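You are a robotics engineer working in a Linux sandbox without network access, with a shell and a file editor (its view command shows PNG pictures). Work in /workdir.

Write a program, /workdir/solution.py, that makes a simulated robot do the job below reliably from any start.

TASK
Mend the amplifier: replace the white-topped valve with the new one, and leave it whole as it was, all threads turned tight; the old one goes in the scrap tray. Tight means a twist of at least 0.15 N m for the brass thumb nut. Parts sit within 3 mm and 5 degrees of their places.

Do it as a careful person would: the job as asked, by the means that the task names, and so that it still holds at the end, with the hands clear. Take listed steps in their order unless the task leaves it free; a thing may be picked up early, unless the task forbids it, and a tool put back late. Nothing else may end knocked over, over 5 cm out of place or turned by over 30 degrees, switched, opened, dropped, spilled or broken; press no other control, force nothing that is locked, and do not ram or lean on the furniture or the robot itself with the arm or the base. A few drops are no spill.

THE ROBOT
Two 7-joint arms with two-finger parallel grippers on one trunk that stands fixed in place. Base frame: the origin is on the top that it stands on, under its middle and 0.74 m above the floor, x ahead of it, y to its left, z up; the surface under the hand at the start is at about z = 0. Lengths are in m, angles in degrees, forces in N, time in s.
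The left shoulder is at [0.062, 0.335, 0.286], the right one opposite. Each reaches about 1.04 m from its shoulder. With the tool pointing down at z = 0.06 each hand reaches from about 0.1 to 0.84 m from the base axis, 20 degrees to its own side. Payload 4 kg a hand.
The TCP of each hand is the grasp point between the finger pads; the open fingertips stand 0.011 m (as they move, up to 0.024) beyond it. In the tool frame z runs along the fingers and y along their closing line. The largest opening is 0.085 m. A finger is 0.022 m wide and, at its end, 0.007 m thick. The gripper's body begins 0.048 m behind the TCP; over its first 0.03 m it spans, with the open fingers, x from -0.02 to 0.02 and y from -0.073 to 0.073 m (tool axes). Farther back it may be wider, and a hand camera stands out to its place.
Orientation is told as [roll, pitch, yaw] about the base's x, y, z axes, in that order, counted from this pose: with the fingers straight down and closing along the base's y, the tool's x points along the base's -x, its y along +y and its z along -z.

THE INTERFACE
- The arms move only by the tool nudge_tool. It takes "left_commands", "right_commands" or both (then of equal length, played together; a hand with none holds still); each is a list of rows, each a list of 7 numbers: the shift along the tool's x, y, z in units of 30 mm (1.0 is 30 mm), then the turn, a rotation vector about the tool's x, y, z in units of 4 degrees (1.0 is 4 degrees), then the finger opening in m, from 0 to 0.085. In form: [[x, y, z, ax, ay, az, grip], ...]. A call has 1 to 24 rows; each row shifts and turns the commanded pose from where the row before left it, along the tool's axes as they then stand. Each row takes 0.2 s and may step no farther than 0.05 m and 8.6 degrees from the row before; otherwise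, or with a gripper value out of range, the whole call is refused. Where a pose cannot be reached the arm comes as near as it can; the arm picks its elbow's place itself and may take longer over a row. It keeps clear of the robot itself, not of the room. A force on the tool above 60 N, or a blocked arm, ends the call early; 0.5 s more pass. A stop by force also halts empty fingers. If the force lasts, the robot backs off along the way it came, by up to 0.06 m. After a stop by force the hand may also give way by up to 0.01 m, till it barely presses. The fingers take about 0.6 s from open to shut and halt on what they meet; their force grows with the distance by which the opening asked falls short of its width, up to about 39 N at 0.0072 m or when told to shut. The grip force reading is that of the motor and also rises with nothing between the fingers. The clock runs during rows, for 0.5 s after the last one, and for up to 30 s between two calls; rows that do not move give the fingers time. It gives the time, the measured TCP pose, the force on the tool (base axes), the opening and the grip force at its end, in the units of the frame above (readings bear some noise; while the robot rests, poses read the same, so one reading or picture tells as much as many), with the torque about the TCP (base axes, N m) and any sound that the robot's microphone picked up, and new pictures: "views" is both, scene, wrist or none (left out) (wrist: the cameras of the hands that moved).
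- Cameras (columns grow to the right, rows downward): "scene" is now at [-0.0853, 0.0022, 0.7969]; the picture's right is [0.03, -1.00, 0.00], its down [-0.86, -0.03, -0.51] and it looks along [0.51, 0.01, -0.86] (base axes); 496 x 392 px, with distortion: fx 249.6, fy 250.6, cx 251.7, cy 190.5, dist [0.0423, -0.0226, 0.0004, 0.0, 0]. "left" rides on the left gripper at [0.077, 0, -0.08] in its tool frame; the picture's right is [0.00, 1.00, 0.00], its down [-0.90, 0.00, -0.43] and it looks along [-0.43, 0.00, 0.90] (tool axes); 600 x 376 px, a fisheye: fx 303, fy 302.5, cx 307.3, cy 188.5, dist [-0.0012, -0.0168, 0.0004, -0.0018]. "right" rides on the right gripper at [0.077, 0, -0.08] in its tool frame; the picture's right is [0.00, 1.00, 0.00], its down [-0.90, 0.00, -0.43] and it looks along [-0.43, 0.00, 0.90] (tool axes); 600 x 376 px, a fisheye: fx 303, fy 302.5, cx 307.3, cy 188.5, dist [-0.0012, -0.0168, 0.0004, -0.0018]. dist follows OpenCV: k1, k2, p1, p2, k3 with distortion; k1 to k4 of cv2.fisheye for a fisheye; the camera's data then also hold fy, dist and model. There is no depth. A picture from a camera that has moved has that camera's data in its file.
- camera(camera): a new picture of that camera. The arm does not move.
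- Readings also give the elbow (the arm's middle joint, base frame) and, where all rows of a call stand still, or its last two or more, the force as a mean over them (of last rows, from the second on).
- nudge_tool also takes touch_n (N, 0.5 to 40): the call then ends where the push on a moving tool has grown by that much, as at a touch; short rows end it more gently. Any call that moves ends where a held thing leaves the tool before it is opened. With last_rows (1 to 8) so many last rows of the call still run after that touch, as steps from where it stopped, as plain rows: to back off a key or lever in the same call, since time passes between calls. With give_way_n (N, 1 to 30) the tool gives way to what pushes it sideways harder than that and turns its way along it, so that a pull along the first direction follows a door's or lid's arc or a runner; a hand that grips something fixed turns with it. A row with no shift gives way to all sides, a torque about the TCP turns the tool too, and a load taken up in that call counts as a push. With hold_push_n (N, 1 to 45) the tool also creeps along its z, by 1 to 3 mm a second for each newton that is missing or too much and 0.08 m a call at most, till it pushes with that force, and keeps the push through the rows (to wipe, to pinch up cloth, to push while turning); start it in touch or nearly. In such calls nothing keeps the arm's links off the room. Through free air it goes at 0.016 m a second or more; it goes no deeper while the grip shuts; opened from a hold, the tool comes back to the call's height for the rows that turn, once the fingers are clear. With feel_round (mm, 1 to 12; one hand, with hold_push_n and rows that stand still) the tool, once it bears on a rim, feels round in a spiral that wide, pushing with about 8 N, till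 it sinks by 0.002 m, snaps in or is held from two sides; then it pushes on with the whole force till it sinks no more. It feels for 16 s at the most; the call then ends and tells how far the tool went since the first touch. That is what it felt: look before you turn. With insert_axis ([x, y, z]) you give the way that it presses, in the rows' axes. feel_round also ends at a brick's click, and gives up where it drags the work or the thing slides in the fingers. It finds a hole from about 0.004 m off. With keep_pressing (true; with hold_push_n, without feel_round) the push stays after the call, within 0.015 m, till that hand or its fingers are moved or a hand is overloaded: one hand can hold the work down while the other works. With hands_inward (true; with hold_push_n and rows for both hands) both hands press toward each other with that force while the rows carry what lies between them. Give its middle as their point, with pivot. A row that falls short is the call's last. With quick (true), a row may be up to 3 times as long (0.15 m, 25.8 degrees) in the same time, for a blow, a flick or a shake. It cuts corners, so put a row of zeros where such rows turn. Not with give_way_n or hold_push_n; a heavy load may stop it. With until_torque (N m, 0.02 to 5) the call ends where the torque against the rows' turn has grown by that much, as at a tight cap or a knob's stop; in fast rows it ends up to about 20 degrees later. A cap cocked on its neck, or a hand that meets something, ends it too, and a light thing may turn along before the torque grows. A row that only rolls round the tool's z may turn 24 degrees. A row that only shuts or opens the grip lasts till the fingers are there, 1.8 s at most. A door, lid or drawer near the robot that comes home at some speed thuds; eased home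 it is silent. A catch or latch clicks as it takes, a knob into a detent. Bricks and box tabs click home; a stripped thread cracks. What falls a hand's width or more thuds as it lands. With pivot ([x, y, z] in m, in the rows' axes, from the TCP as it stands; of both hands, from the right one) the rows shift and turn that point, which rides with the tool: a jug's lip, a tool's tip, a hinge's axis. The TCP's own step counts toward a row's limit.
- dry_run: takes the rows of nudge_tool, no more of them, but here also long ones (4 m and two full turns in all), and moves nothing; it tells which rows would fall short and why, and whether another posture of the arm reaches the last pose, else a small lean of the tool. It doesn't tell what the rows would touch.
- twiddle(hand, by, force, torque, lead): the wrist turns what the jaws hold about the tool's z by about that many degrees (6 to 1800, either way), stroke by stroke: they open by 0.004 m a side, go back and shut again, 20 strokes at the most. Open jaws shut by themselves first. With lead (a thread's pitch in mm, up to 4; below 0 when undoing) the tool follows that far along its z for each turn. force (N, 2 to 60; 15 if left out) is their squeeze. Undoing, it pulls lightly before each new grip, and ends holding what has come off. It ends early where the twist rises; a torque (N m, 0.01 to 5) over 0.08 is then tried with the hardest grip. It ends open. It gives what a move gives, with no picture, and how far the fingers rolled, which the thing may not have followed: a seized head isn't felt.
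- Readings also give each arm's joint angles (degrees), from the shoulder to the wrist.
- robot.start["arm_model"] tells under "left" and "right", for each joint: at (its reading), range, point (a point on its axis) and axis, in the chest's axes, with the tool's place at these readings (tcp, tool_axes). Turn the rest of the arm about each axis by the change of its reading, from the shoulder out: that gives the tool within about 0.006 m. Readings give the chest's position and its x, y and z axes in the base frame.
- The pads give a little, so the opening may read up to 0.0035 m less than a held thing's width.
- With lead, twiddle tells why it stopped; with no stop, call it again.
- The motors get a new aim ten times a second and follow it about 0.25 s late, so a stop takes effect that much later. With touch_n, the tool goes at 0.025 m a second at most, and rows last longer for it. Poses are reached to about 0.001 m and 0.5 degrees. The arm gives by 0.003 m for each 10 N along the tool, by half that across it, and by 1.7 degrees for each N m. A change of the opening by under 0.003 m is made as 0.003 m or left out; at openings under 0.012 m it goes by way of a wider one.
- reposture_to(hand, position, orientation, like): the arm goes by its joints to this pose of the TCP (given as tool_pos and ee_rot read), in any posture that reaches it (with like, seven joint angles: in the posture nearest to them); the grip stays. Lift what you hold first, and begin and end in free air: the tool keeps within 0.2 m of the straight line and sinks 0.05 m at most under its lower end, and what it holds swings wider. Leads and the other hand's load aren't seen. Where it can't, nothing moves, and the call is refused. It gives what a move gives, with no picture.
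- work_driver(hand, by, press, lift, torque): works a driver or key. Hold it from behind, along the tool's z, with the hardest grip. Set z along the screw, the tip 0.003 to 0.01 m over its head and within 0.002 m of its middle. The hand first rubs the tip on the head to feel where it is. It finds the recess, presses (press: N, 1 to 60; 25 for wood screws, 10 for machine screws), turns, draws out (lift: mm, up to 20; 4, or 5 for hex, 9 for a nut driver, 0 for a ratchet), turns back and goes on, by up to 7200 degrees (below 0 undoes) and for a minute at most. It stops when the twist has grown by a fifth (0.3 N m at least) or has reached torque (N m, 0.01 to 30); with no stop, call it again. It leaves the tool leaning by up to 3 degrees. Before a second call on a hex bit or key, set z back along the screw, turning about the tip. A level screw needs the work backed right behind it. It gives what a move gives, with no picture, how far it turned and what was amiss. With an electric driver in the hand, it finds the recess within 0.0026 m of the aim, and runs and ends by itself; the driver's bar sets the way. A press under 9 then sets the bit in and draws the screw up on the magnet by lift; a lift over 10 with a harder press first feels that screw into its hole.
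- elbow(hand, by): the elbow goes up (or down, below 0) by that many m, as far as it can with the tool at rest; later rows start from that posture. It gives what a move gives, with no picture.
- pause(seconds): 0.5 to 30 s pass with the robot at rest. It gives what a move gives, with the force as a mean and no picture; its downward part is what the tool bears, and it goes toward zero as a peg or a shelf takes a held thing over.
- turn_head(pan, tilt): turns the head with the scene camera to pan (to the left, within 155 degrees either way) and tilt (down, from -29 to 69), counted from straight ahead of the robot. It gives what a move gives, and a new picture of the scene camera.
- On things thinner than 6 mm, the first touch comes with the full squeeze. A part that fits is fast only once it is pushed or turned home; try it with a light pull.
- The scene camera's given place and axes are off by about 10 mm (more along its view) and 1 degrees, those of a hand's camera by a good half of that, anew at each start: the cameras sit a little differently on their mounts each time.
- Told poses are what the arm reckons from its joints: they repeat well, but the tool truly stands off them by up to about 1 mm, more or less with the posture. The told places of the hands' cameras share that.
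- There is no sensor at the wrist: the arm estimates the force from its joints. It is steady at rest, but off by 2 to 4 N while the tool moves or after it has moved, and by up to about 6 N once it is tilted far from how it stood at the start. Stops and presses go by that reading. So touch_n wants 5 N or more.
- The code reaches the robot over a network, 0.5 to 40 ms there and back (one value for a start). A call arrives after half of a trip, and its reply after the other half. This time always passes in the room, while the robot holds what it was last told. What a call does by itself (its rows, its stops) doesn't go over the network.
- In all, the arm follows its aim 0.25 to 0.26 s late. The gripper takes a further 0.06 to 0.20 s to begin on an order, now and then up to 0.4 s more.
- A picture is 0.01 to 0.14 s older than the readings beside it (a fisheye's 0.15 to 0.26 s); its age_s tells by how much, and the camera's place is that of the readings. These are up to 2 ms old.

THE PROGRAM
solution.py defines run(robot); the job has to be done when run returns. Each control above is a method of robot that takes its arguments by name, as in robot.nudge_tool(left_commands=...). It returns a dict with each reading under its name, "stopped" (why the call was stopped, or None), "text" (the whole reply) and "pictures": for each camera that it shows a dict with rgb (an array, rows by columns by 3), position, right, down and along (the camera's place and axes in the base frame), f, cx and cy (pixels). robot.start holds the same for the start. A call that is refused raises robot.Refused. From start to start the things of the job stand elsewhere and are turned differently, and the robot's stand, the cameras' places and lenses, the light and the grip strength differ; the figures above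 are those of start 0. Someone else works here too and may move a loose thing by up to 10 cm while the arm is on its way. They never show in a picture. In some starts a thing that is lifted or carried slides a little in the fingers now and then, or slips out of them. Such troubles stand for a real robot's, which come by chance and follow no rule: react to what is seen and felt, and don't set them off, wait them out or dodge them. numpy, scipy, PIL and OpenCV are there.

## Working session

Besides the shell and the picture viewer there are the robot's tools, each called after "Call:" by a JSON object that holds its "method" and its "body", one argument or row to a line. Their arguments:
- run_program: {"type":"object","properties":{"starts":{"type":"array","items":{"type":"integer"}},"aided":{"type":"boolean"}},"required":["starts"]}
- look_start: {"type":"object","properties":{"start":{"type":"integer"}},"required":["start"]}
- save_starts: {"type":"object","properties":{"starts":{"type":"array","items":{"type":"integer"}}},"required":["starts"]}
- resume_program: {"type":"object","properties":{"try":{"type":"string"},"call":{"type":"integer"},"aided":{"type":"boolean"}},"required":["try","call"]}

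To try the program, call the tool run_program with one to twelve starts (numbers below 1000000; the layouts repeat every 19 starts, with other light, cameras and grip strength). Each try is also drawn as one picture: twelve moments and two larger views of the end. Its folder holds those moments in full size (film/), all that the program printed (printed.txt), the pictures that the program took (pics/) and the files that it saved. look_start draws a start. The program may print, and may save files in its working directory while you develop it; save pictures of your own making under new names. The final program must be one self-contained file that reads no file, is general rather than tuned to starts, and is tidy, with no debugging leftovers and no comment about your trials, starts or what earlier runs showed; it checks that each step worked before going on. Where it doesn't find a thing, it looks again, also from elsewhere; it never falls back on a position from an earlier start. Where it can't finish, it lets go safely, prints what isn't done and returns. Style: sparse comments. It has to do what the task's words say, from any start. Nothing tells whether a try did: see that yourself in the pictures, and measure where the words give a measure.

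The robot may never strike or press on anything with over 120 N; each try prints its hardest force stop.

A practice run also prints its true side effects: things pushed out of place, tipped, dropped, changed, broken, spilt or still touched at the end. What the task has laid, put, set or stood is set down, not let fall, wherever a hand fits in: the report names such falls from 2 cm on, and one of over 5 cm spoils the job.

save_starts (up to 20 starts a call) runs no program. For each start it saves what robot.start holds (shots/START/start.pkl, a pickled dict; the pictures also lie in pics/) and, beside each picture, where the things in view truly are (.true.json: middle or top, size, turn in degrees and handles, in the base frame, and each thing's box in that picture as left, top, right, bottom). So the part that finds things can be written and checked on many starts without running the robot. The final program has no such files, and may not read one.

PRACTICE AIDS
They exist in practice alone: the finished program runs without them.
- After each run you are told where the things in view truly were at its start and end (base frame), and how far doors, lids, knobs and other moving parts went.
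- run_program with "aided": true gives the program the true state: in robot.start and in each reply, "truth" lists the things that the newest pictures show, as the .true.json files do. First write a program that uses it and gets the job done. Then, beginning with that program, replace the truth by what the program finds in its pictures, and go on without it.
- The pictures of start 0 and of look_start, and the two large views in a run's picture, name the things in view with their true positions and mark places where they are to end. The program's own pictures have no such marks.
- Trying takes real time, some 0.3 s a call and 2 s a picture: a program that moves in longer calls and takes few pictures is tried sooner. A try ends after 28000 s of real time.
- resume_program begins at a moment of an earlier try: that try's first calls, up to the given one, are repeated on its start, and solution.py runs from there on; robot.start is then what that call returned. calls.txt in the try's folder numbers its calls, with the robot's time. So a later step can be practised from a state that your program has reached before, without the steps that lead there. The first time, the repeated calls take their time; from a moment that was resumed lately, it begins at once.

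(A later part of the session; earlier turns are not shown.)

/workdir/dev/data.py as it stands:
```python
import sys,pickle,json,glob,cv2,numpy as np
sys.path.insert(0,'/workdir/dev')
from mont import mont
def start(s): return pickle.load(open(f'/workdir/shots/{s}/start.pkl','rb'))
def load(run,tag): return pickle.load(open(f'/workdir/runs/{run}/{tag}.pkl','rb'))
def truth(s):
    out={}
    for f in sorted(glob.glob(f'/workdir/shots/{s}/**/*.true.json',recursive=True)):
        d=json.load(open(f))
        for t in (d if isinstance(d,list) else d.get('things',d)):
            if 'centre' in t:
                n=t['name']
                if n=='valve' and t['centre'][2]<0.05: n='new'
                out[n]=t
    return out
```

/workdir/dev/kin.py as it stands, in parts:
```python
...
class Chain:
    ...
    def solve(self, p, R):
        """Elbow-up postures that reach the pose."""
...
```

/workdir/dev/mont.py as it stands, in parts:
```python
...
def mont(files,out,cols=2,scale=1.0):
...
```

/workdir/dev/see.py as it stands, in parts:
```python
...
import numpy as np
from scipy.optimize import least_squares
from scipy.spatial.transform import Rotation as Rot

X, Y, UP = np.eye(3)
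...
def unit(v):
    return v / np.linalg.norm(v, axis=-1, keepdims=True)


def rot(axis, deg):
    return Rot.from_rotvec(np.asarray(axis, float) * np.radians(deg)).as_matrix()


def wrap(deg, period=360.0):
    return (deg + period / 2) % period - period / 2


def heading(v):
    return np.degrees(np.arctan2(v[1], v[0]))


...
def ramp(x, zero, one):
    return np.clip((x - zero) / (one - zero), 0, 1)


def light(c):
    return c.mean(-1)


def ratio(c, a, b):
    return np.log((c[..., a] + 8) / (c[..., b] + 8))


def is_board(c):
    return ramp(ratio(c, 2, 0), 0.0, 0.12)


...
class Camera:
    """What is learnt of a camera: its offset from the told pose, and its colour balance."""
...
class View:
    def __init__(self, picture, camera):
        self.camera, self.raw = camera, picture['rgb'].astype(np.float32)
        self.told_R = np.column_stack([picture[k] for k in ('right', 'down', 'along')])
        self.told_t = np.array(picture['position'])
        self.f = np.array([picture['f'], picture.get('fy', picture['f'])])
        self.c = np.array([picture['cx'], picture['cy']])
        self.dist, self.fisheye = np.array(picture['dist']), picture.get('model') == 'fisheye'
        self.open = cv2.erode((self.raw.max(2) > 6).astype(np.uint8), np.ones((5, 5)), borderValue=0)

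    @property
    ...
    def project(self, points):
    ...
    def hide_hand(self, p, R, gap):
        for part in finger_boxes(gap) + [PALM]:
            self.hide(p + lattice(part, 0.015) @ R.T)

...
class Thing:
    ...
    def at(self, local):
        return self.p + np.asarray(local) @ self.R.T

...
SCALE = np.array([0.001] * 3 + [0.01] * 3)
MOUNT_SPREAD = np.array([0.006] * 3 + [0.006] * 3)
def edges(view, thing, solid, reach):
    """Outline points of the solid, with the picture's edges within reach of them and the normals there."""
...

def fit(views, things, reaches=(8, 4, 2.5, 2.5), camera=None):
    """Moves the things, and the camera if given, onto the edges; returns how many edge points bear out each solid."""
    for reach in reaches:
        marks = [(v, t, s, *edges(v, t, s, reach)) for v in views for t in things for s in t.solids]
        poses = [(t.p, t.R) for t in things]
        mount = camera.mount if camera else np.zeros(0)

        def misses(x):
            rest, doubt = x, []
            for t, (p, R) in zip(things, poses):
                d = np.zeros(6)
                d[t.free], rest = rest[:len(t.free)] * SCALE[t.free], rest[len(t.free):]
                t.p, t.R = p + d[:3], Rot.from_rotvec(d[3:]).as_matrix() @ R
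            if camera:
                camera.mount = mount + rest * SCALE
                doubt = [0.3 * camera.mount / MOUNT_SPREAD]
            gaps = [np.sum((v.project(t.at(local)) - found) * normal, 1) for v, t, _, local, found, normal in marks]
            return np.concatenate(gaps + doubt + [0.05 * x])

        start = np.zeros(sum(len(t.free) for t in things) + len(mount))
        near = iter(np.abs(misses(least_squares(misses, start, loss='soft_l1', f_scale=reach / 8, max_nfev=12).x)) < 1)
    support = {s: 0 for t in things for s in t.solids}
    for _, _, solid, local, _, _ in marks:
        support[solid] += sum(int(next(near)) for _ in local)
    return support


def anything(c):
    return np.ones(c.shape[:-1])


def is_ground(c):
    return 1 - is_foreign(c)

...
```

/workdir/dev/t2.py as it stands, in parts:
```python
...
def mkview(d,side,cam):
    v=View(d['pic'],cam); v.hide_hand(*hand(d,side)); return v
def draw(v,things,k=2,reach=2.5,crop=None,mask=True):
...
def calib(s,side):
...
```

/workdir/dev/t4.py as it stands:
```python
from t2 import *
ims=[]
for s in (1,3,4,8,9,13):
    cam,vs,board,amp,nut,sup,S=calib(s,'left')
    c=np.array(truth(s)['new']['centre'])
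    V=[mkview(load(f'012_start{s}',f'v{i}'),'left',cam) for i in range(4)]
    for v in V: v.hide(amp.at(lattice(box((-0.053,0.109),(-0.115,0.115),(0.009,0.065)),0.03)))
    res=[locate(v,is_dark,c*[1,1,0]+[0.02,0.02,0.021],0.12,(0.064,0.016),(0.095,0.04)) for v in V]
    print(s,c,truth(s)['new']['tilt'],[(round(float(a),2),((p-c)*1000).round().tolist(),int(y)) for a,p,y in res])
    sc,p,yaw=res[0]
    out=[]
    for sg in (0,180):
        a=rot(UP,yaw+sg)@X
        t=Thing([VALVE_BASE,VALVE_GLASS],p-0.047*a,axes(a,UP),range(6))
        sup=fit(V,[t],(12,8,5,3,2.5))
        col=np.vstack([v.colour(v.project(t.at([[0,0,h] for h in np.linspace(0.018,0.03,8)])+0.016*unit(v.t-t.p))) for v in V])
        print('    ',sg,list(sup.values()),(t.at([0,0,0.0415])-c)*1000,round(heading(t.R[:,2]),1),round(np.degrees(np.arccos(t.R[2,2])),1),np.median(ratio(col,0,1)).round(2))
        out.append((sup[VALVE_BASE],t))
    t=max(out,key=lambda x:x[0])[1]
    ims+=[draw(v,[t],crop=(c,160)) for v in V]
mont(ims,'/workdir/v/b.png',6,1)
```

```bash
cd /workdir; python3 - <<'EOF'
s=open('dev/see.py').read()
a=s.index("def fit(views"); b=s.index("def anything")
s=s[:a]+'''def fit(views, things, reaches=(8, 4, 2.5, 2.5), camera=None):
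    """Moves the things, and the camera if given, onto the edges; returns how many edge points bear out each solid."""
    def misses(step):
        rest = step
        for t, (p, R) in zip(things, poses):
            d = np.zeros(6)
            d[t.free], rest = rest[:len(t.free)] * SCALE[t.free], rest[len(t.free):]
            t.p, t.R = p + d[:3], Rot.from_rotvec(d[3:]).as_matrix() @ R
        if camera:
            camera.mount = mount + rest * SCALE
        gaps = [np.sum((v.project(t.at(local)) - found) * normal, 1) for v, t, _, local, found, normal in marks]
        return np.concatenate(gaps + [camera.mount / MOUNT_SPREAD] * bool(camera))

    count = sum(len(t.free) for t in things) + 6 * bool(camera)
    for reach in reaches:
        marks = [(v, t, s, *edges(v, t, s, reach)) for v in views for t in things for s in t.solids]
        poses, mount = [(t.p, t.R) for t in things], camera and camera.mount
        n = sum(len(mark[3]) for mark in marks)
        miss, step = misses(np.zeros(count)), np.zeros(count)
        slopes = np.column_stack([(misses(0.01 * e) - miss) / 0.01 for e in np.eye(count)])
        weight = np.full(len(miss), 0.2)
        for width in np.geomspace(reach, reach / 5, 8):
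            weight[:n] = 1 / (1 + ((miss + slopes @ step)[:n] / width) ** 2)
            weighed = slopes.T * weight
            step = -np.linalg.solve(weighed @ slopes + 0.05 * np.eye(count), weighed @ miss)
        near = iter(np.abs(misses(step)) < 1)
    support = {s: 0 for t in things for s in t.solids}
    for _, _, solid, local, _, _ in marks:
        support[solid] += sum(int(next(near)) for _ in local)
    return support


'''+s[b:]
s=s.replace("from scipy.optimize import least_squares\n","")
s=s.replace("""        self.open = cv2.erode((self.raw.max(2) > 6).astype(np.uint8), np.ones((5, 5)), borderValue=0)
""","""        rows, columns = np.indices(self.raw.shape[:2])
        lens = np.hypot(columns - self.c[0], rows - self.c[1]) < self.f[0] * (1.0 if self.fisheye else 2.0)
        self.open = cv2.erode(lens.astype(np.uint8), np.ones((5, 5)), borderValue=0)
""")
open('dev/see.py','w').write(s)
EOF
sed -i 's/v=View(d\[.pic.\],cam); v.hide_hand(\*hand(d,side)); return v/v=View(d["pic"],cam)\n    if cam.mount.any(): v.hide_hand(*hand(d,side))\n    return v/' dev/t2.py
python3 dev/t2.py; python3 dev/t4.py | grep -A2 '^[0-9]' | cut -c1-100
python3 - <<'EOF'
import sys; sys.path.insert(0,'/workdir/dev')
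from t2 import *
cam,vs,board,amp,nut,sup,S=calib(8,'left')
ims=[draw(mkview(load('012_start8',t),'left',cam),[]) for t in ('left1','v1')]
mont(ims,'/workdir/v/a.png',2,0.7)
R=[]
for s in range(38):
    for c in ('left','right'):
        p=start(s)['pictures'][c]; im=p['rgb'].max(2); rr,cc=np.indices(im.shape); r=np.hypot(cc-p['cx'],rr-p['cy'])
        R.append([r[:100][im[:100]>25].max()/p['f'],p['f'],p['cx'],p['cy']])
print(np.percentile(R,[0,50,100],axis=0))
EOF
```

```text
1 left mount [ 8.94 -1.76  5.94] [-0.56 -0.12 -0.05] [0.99 1.   1.  ] board [25.27  0.29] -0.12 amp [0.72 0.54] -0.08 nut [0.24 0.64] [287, 265, 82] 0.16
1 right mount [-1.38 -0.29 -1.66] [0.08 0.16 0.07] [1.07 1.08 1.07] board [24.87 -1.61] 0.14 amp [ 0.4  -1.73] 0.26 nut [ 0.05 -1.44] [310, 247, 94] 0.17
3 left mount [ 1.5  -5.1  -2.74] [-0.32  0.61  0.3 ] [0.94 0.97 0.94] board [25.46  0.88] 0.32 amp [0.9  0.01] 0.35 nut [ 0.55 -0.07] [306, 251, 109] 0.15
3 right mount [  2.87  -1.53 -11.85] [ 0.01  0.07 -0.05] [0.96 0.96 0.93] board [23.98  1.66] 0.46 amp [-0.43  1.01] 0.44 nut [-0.6   0.86] [306, 283, 94] 0.14
4 left mount [2.12 0.29 9.96] [-0.37  0.36  0.13] [0.99 1.05 1.1 ] board [25.78  0.39] -0.24 amp [0.83 0.09] -0.19 nut [0.54 0.03] [285, 293, 97] 0.16
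4 right mount [-1.54  0.05  5.48] [-0.39  0.25  0.06] [0.98 1.03 1.06] board [25.08  2.79] 0.17 amp [0.26 1.67] 0.11 nut [-0.1   1.07] [272, 289, 103] 0.14
8 left mount [-4.71 -2.13  3.25] [-0.31 -0.01  0.06] [1.19 1.18 1.14] board [24.84  0.31] 0.01 amp [0.42 0.31] 0.13 nut [0.21 0.41] [285, 275, 107] 0.15
8 right mount [ 12.52   5.38 -13.1 ] [-0.47  0.21  0.06] [1.14 1.12 1.09] board [24.98 -1.61] -0.34 amp [ 0.54 -1.46] -0.32 nut [ 0.38 -1.27] [277, 276, 118] 0.15
9 left mount [-5.26  1.04 -1.42] [ 0.24 -0.16 -0.23] [1.04 1.05 0.98] board [24.78  0.19] -0.67 amp [0.37 0.68] -0.64 nut [0.31 0.22] [323, 270, 95] 0.15
9 right mount [ 0.17  1.58 -5.2 ] [0.11 0.45 0.21] [1.05 1.04 0.98] board [24.26 -1.35] -0.06 amp [-0.02 -1.28] 0.07 nut [-0.29 -0.8 ] [330, 263, 108] 0.14
13 left mount [ 1.32  0.23 -0.88] [-0.44 -0.5  -0.21] [1.04 1.03 0.98] board [24.36  1.05] 0.27 amp [0.07 0.96] 0.3 nut [-0.07  0.92] [278, 293, 120] 0.15
13 right mount [ 2.36 -2.16  0.09] [-0.19 -0.08 -0.02] [1.25 1.16 1.07] board [23.42 -1.77] -0.44 amp [-0.87 -1.39] -0.37 nut [-0.91 -1.44] [268, 282, 94] 0.14
1 [ 0.27 -0.17  0.03] 92 [(0.94, [0.0, -2.0, -4.0], 50), (0.9, [2.0, 0.0, -4.0], 50), (0.89, [6.0, 2
[[  1.09 303.   307.3  188.5 ]
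 [  1.09 303.   307.3  188.5 ]
 [  1.09 303.   307.3  188.5 ]]Traceback (most recent call last):
  File "/workdir/dev/t4.py", line 15, in <module>
    sup=fit(V,[t],(12,8,5,3,2.5))
  File "/workdir/dev/see.py", line 258, in fit
    miss, step = misses(np.zeros(count)), np.zeros(count)
                 ~~~~~~^^^^^^^^^^^^^^^^^
  File "/workdir/dev/see.py", line 251, in misses
    return np.concatenate(gaps + [camera.mount / MOUNT_SPREAD] * bool(camera))
                                  ^^^^^^^^^^^^
AttributeError: 'NoneType' object has no attribute 'mount'
```

View /workdir/v/a.png

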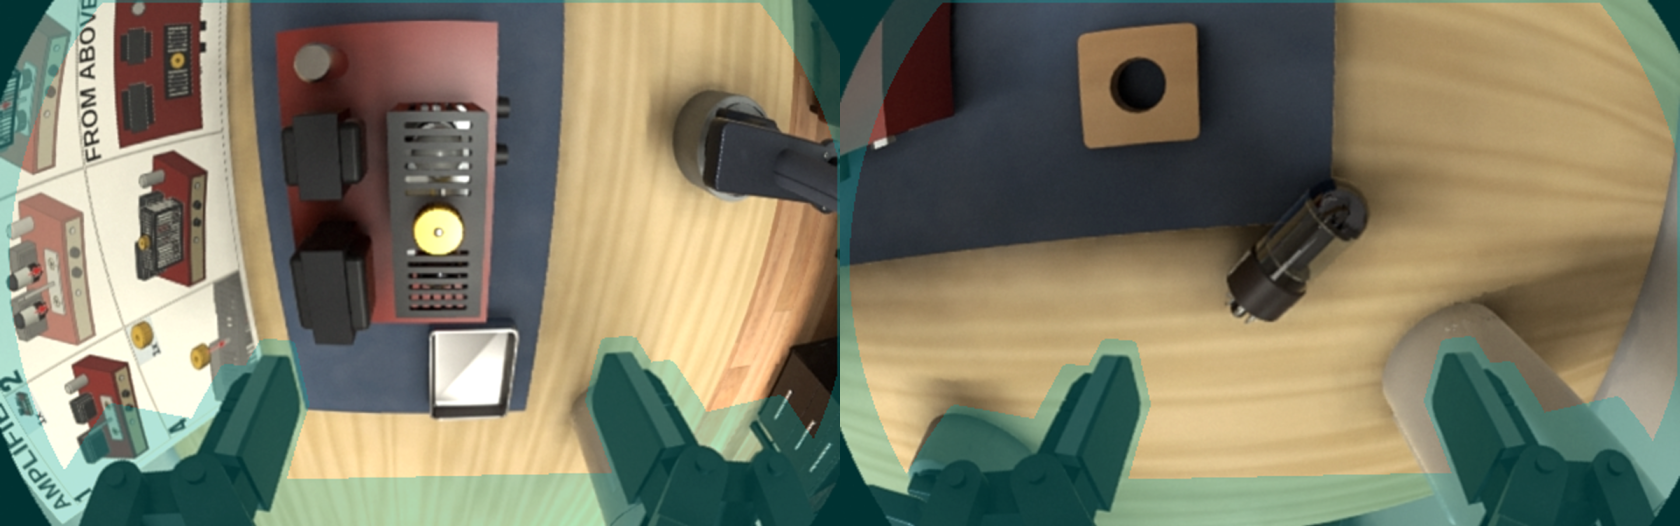

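```bash
cd /workdir; python3 - <<'EOF'
s=open('dev/see.py').read()
s=s.replace("return np.concatenate(gaps + [camera.mount / MOUNT_SPREAD] * bool(camera))","return np.concatenate(gaps + ([camera.mount / MOUNT_SPREAD] if camera else []))")
s=s.replace("(1.0 if self.fisheye else 2.0)","(1.05 if self.fisheye else 2.0)")
s=s.replace("return ramp(ratio(c, 2, 0), 0.0, 0.12)","return ramp(ratio(c, 2, 0), 0.0, 0.12) * ramp(light(c), 190, 160)")
open('dev/see.py','w').write(s)
EOF
python3 dev/t4.py | cut -c1-100 | grep -v '^[0-9]'
cat > dev/arm.py <<'EOF'


# ---------------------------------------------------------------- arms

DOWN = np.diag([-1.0, 1.0, -1.0])
WIDE = 0.085
HAND_LENGTH, UPPER_ARM, FOREARM = 0.3095, 0.4208, 0.3143
PARKED = np.array([10, -20, 0, 42, 0, 103, 0.0])


class Trouble(Exception):
    pass


def turn_between(A, B):
    return Rot.from_matrix(A.T @ B).as_rotvec(degrees=True)


def angle_between(A, B):
    return np.linalg.norm(turn_between(A, B))


class Chain:
    def __init__(self, model, origin, chest_axes):
        chest = np.array(chest_axes).T
        self.at, self.limit = np.array(model['at']), np.array(model['range'])
        self.point = np.array(model['point']) @ chest.T + origin
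        self.axis = unit(np.array(model['axis']) @ chest.T)
        self.tcp, self.tool = chest @ model['tcp'] + origin, chest @ np.array(model['tool_axes']).T
        self.shoulder = self.point[1]
        self.roll_sign = np.sign(self.axis[6] @ self.tool[:, 2])

    def forward(self, q):
        R, t, points, directions = np.eye(3), np.zeros(3), [], []
        turns = Rot.from_rotvec(self.axis * np.radians(q - self.at)[:, None]).as_matrix()
        for p, a, T in zip(self.point, self.axis, turns):
            points.append(R @ p + t)
            directions.append(R @ a)
            R, t = R @ T, t + R @ (p - T @ p)
        return R @ self.tcp + t, R @ self.tool, np.array(points), np.array(directions)

    def posture(self, p, R):
        """The elbow-up joint angles nearest to the pose, and whether they reach it."""
        w = p - HAND_LENGTH * R[:, 2] - self.shoulder
        span = np.linalg.norm(w)
        d = np.clip(span, 0.26, 0.722)
        lean = np.arccos(w[2] / span) - np.arccos((UPPER_ARM**2 + d * d - FOREARM**2) / (2 * UPPER_ARM * d))
        bend = np.pi - np.arccos((UPPER_ARM**2 + FOREARM**2 - d * d) / (2 * UPPER_ARM * FOREARM))
        q = np.array([heading(w) * np.sign(self.axis[0, 2]), np.degrees(lean), 0, np.degrees(bend), 0, 0, 0])
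        _, straight, _, a = self.forward(q)
        B = np.column_stack([a[4], a[5], np.cross(a[4], a[5])])
        q[4:] = Rot.from_matrix(B.T @ R @ straight.T @ B).as_euler('XYX', degrees=True) * [1, 1, np.sign(a[4] @ a[6])]
        return q, d == span and abs(q[4]) < 150 and 8 < q[5] < 113 and abs(q[6]) < 168


class Link:
    def __init__(self, robot):
        self.robot, self.state = robot, dict(robot.start)

    def call(self, name, **arguments):
        try:
            reply = getattr(self.robot, name)(**arguments)
        except self.robot.Refused as refusal:
            raise Trouble(f'{name} was refused: {refusal}') from None
        self.state.update(reply)
        return reply


class Arm:
    def __init__(self, link, side):
        start = link.state
        self.link, self.side, self.camera = link, side, Camera()
        self.chain = Chain(start['arm_model'][side], np.array(start['chest position']), start['chest axes'])
        self.grip, self.held_width, self.parked = WIDE, None, False
        self.sync()

    def read(self, name):
        return np.array(self.link.state[f'{self.side}_{name}'])

    @property
    def p(self):
        return self.read('tool_pos')

    @property
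    def R(self):
        return Rot.from_euler('xyz', self.read('ee_rot'), degrees=True).as_matrix() @ DOWN

    @property
    def q(self):
        return self.read('joint angles')

    @property
    def gap(self):
        return float(self.read('finger_gap'))

    def sync(self):
        self.aim_p, self.aim_R = self.p, self.R

    def reaches(self, p, R):
        return self.chain.posture(p, R)[1]

    def rolled(self, p, R, wrist):
        """R rolled about the fingers so that the last joint stands at this angle."""
        return R @ rot(UP, (wrist - self.chain.posture(p, R)[0][6]) * self.chain.roll_sign)

    def leaned(self, p, R):
        """R leaned toward or away from the shoulder by as little as brings p within reach."""
        across = unit(np.cross(p - self.chain.shoulder, UP))
        options = [rot(across, sign * deg) @ R for deg in range(0, 45, 4) for sign in (1, -1)]
        return next((T for T in options if self.reaches(p, T)), R)

    def upright(self, p, wrist=0.0):
        return self.rolled(p, self.leaned(p, self.rolled(p, DOWN, 0.0)), wrist)

    def follow(self, poses, **options):
        """Runs the tool through the poses; returns why it stopped, or None."""
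        self.parked = False
        for first in range(0, len(poses), 24):
            rows = []
            for p, R in poses[first:first + 24]:
                step = np.r_[self.aim_R.T @ (p - self.aim_p) / 0.03, turn_between(self.aim_R, R) / 4, self.grip]
                rows.append(step.tolist())
                self.aim_p, self.aim_R = p, R
            stopped = self.link.call('nudge_tool', **{f'{self.side}_commands': rows}, **options)['stopped']
            if stopped or 'hold_push_n' in options:
                self.sync()
            if self.held_width and self.gap < self.held_width - 0.008:
                self.held_width = None
                raise Trouble(f'the {self.side} hand lost what it held')
            if stopped:
                return stopped
        return None

    def line(self, p, R=None, step=0.04, **options):
        turn = turn_between(self.aim_R, self.aim_R if R is None else R)
        n = int(max(np.linalg.norm(p - self.aim_p) / step, np.linalg.norm(turn) / 8.4)) + 1
        shares = np.arange(1, n + 1) / n
        return self.follow([(self.aim_p + s * (p - self.aim_p), self.aim_R @ rot(turn, s)) for s in shares], **options)

    def arrive(self, p, R, within):
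        for _ in range(3):
            if np.linalg.norm(self.p - p) < within and angle_between(self.R, R) < 600 * within:
                return
            self.sync()
            if self.line(p, R):
                break
        if np.linalg.norm(self.p - p) > within + 0.002 or angle_between(self.R, R) > 600 * within + 1:
            self.sync()
            raise Trouble(f'the {self.side} hand did not get where it was sent')

    def move(self, p, R=None, step=0.04, within=0.003):
        R = self.aim_R if R is None else R
        stopped = self.line(p, R, step)
        if stopped:
            raise Trouble(stopped)
        self.arrive(p, R, within)

    def travel(self, p, R, within=0.003):
        """Goes along a straight line, turning the way that the wrist joints allow."""
        start, goal = self.chain.posture(self.aim_p, self.aim_R)[0], self.chain.posture(p, R)[0]
        start[4:] = self.q[4:] + wrap(start[4:] - self.q[4:])
        turns = [self.chain.forward(q)[1] for q in np.linspace(start, goal, 21)]
        fastest = 20 * max(angle_between(A, B) for A, B in zip(turns, turns[1:]))
        n = int(max(np.linalg.norm(p - self.aim_p) / 0.04, fastest / 7.8)) + 1
        places, postures = np.linspace(self.aim_p, p, n + 1)[1:], np.linspace(start, goal, n + 1)[1:]
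        stopped = self.follow([(at, self.chain.forward(q)[1]) for at, q in zip(places, postures)])
        if stopped:
            raise Trouble(stopped)
        if abs(self.q[2]) > 25 and abs(goal[6]) < 150:
            self.link.call('elbow', hand=self.side, by=0.4)
        self.arrive(p, R, within)

    def rise(self, z):
        if self.aim_p[2] < z:
            p = np.r_[self.aim_p[:2], z]
            self.move(p, self.leaned(p, self.aim_R), step=0.025, within=0.01)

    def cross(self, p, R, z=0.21, within=0.003):
        """Goes up, over at no less than z, and down to the pose."""
        self.rise(z)
        above = np.r_[p[:2], max(z, p[2])]
        if p[2] < z:
            self.travel(above, self.leaned(above, R), within=0.02)
        self.travel(p, R, within)

    def park(self):
        if not self.parked:
            self.rise(0.26)
            self.travel(*self.chain.forward(PARKED)[:2], within=0.03)
            self.parked = True

    def wait(self, rows=1, **options):
        return self.follow([(self.aim_p, self.aim_R)] * rows, **options)

    def spin(self, deg, advance=0.0, **options):
        n = int(abs(deg) / 11.7) + 1
        p, R = self.aim_p, self.aim_R
        return self.follow([(p + s * advance * R[:, 2], R @ rot(UP, s * deg)) for s in np.arange(1, n + 1) / n], **options)

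    def feel(self, p, step=0.002, force=7):
        """Goes toward p till something is touched, and tells whether it was."""
        for attempt in range(5):
            before = self.p
            if not self.line(p, step=step, touch_n=force):
                return False
            if attempt and np.linalg.norm(self.p - before) < 0.0015:
                break
        return True

    def open(self, gap):
        self.held_width = None
        if self.grip != gap:
            self.grip = gap
            self.wait()

    def shut(self, width):
        self.grip = 0.0
        self.wait()
        if abs(self.gap - width) > 0.003:
            raise Trouble(f'the {self.side} hand shut to {self.gap:.4f} m on a thing {width} m wide')
        self.held_width = width

    def look(self):
        view = View(self.link.call('camera', camera=self.side)['pictures'][self.side], self.camera)
        if self.camera.mount.any():
            view.hide_hand(self.p, self.R, self.gap)
        return view
EOF
cat > dev/wrap.py <<'EOF'


# ======== dev wrapper
import pickle as _pk, sys as _sys, os as _os, time as _time, traceback as _tb
np.set_printoptions(precision=4, suppress=True, linewidth=200)
_log = open('log.txt', 'w', buffering=1)
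def note(*a): print(*a, file=_log)
_F = lambda v, k=1, d=1: '[' + ','.join(f'{x * k:.{d}f}' for x in v) + ']'
class _Rec:
    def __init__(s, robot, replay=None, upto=0):
        s.robot, s.Refused, s.n, s.seen = robot, robot.Refused, 0, {}
        s.tape = []
        if replay:
            with open(replay, 'rb') as f:
                try:
                    while len(s.tape) <= upto: s.tape.append(_pk.load(f))
                except EOFError: pass
        s.start = s.tape[0] if s.tape else robot.start
        s.out = open('tape.pkl', 'wb'); _pk.dump(s.start, s.out)
        s.truth(s.start)
    def truth(s, r):
        for t in r.get('truth') or []:
            if 'centre' not in t or 'leaflet' in t['name']: continue
            name = t['name']
            if name == 'valve' and 'good' in s.seen and np.linalg.norm(np.subtract(t['centre'], s.seen['good'][0])) < 0.012: name = 'good'
            elif name == 'valve' and 'good' not in s.seen and t['centre'][2] > 0.08: name = 'good'
            v = (t['centre'], t['yaw'], t['tilt'])
            if s.seen.get(name) != v: note('        T', name, _F(v[0], 1000, 0), v[1], v[2])
            s.seen[name] = v
    def __getattr__(s, name):
        def call(**kw):
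            if name != 'dry_run': s.n += 1
            if s.n < len(s.tape) and name != 'dry_run':
                old, _, r = s.tape[s.n]
                if old != name: raise SystemExit(f'replay: call {s.n} is {name}, tape has {old}')
            else:
                r = getattr(s.robot, name)(**kw)
            if name == 'dry_run': return r
            _pk.dump((name, kw, r), s.out); s.out.flush()
            side = kw.get('hand') or kw.get('camera') or ('left' if 'left_commands' in kw else 'right')
            f = _sys._getframe(1); path = []
            while f:
                if f.f_code.co_name not in ('call', 'follow', 'line', 'run', '_run', '<module>', '<lambda>', 'attempt') and f.f_code.co_filename == call.__code__.co_filename: path.append(f.f_code.co_name)
                f = f.f_back
            opts = {k: v for k, v in kw.items() if 'commands' not in k and k not in ('hand', 'camera')}
            rows = len(kw.get(side + '_commands', []))
            line = f'{s.n} {r.get("clock", "")} {".".join(path[::-1][-4:])} {side[0].upper()}{rows or ""} {opts or ""}'
            if name != 'camera' and side + '_tool_pos' in r:
                g = lambda k: r[side + '_' + k]
                extra = [x for x in r['text'].split('\n') if not x.startswith(('left_', 'right_', 'chest', 'head', 'clock', 'hardest')) and 'joints allow' not in x]
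                line += f' {_F(g("tool_pos"), 1000)} {_F(g("ee_rot"))} F{_F(g("ft_force"))} g{g("finger_gap") * 1000:.1f} q{_F(g("joint angles"), 1, 0)} ' + ' | '.join(extra)
            note(line); s.truth(r)
            return r
        return call
_run = run
def run(robot):
    rec = _Rec(robot, *globals().get('REPLAY', ()))
    try: globals().get('experiment', _run)(rec)
    except Exception:
        note(_tb.format_exc()); print(_tb.format_exc()[-300:])
    note('cpu', _time.process_time())
EOF
python3 - <<'EOF'
import sys,pickle; sys.path.insert(0,'/workdir/dev')
exec(open('/workdir/dev/see.py').read()); exec(open('/workdir/dev/arm.py').read())
st=pickle.load(open('/workdir/shots/3/start.pkl','rb'))
np.set_printoptions(precision=3,suppress=True)
for side in ('left','right'):
    c=Chain(st['arm_model'][side],np.array(st['chest position']),st['chest axes'])
    print(c.roll_sign,c.forward(PARKED)[0],c.forward(PARKED)[2][[3,5]])
    for q in ([50,15,0,100,10,60,30],[10,30,0,130,-80,50,-120],[80,70,0,35,5,80,100]):
        p,R,_,_=c.forward(np.array(q,float)); q2,ok=c.posture(p,R); p2,R2,_,_=c.forward(q2); print(q2,ok,p2-p,angle_between(R,R2))
EOF
```

```text
     0 [135, 63] [ 0.37  0.79 -0.4 ] 50.4 92.2 0.07
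     180 [63, 47] [ 4.61  5.65 -1.27] -130.6 74.8 0.02
     0 [76, 51] [0.58 8.5  2.28] -82.9 71.6 0.02
     180 [123, 86] [-1.35 -0.56 -2.31] 92.7 83.9 0.13
     0 [35, 46] [-0.8   5.04  2.33] -67.5 81.3 -0.0
     180 [122, 104] [ 0.45 -0.8  -0.01] 116.4 91.9 0.09
     0 [146, 64] [0.8  0.32 0.19] -38.7 78.1 0.05
     180 [36, 50] [ 7.61 -5.51  0.26] 138.4 83.0 0.06
     0 [162, 90] [-1.07  0.11  0.15] 75.5 93.3 0.09
     180 [52, 55] [ 0.81  5.85 -1.1 ] -106.4 74.7 0.05
     0 [103, 62] [-7.17 -3.18  0.19] 31.1 74.0 0.01
     180 [158, 100] [-0.03  0.7   0.58] -151.7 90.2 0.09
1.0 [0.284 0.289 0.795] [[-0.081  0.36   0.681]
 [ 0.034  0.333  0.973]]
[50.697 15.52   0.    99.295 10.046 60.292 29.322] True [-0.001 -0.006 -0.   ] 0.0023648274837090384
[  11.121   30.069    0.     129.797  -80.893   49.644 -120.249] True [-0.    -0.006  0.   ] 0.00535280077662488
[80.181 71.267  0.    32.081  4.959 81.66  99.971] True [-0.001 -0.006  0.   ] 0.0034568378694856457
-1.0 [ 0.284 -0.289  0.795] [[-0.081 -0.36   0.681]
 [ 0.034 -0.333  0.973]]
[ 50.861  14.657   0.    100.499  10.093  59.983  29.083] True [-0.006  0.002 -0.   ] 0.0011531050821722998
[  10.501   29.707    0.     130.853  -80.911   49.743 -119.315] True [-0.005  0.002  0.   ] 0.003921709059897662
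[80.564 69.976  0.    35.084  4.949 79.99  99.444] True [-0.007  0.001 -0.   ] 0.003430583779679789
```

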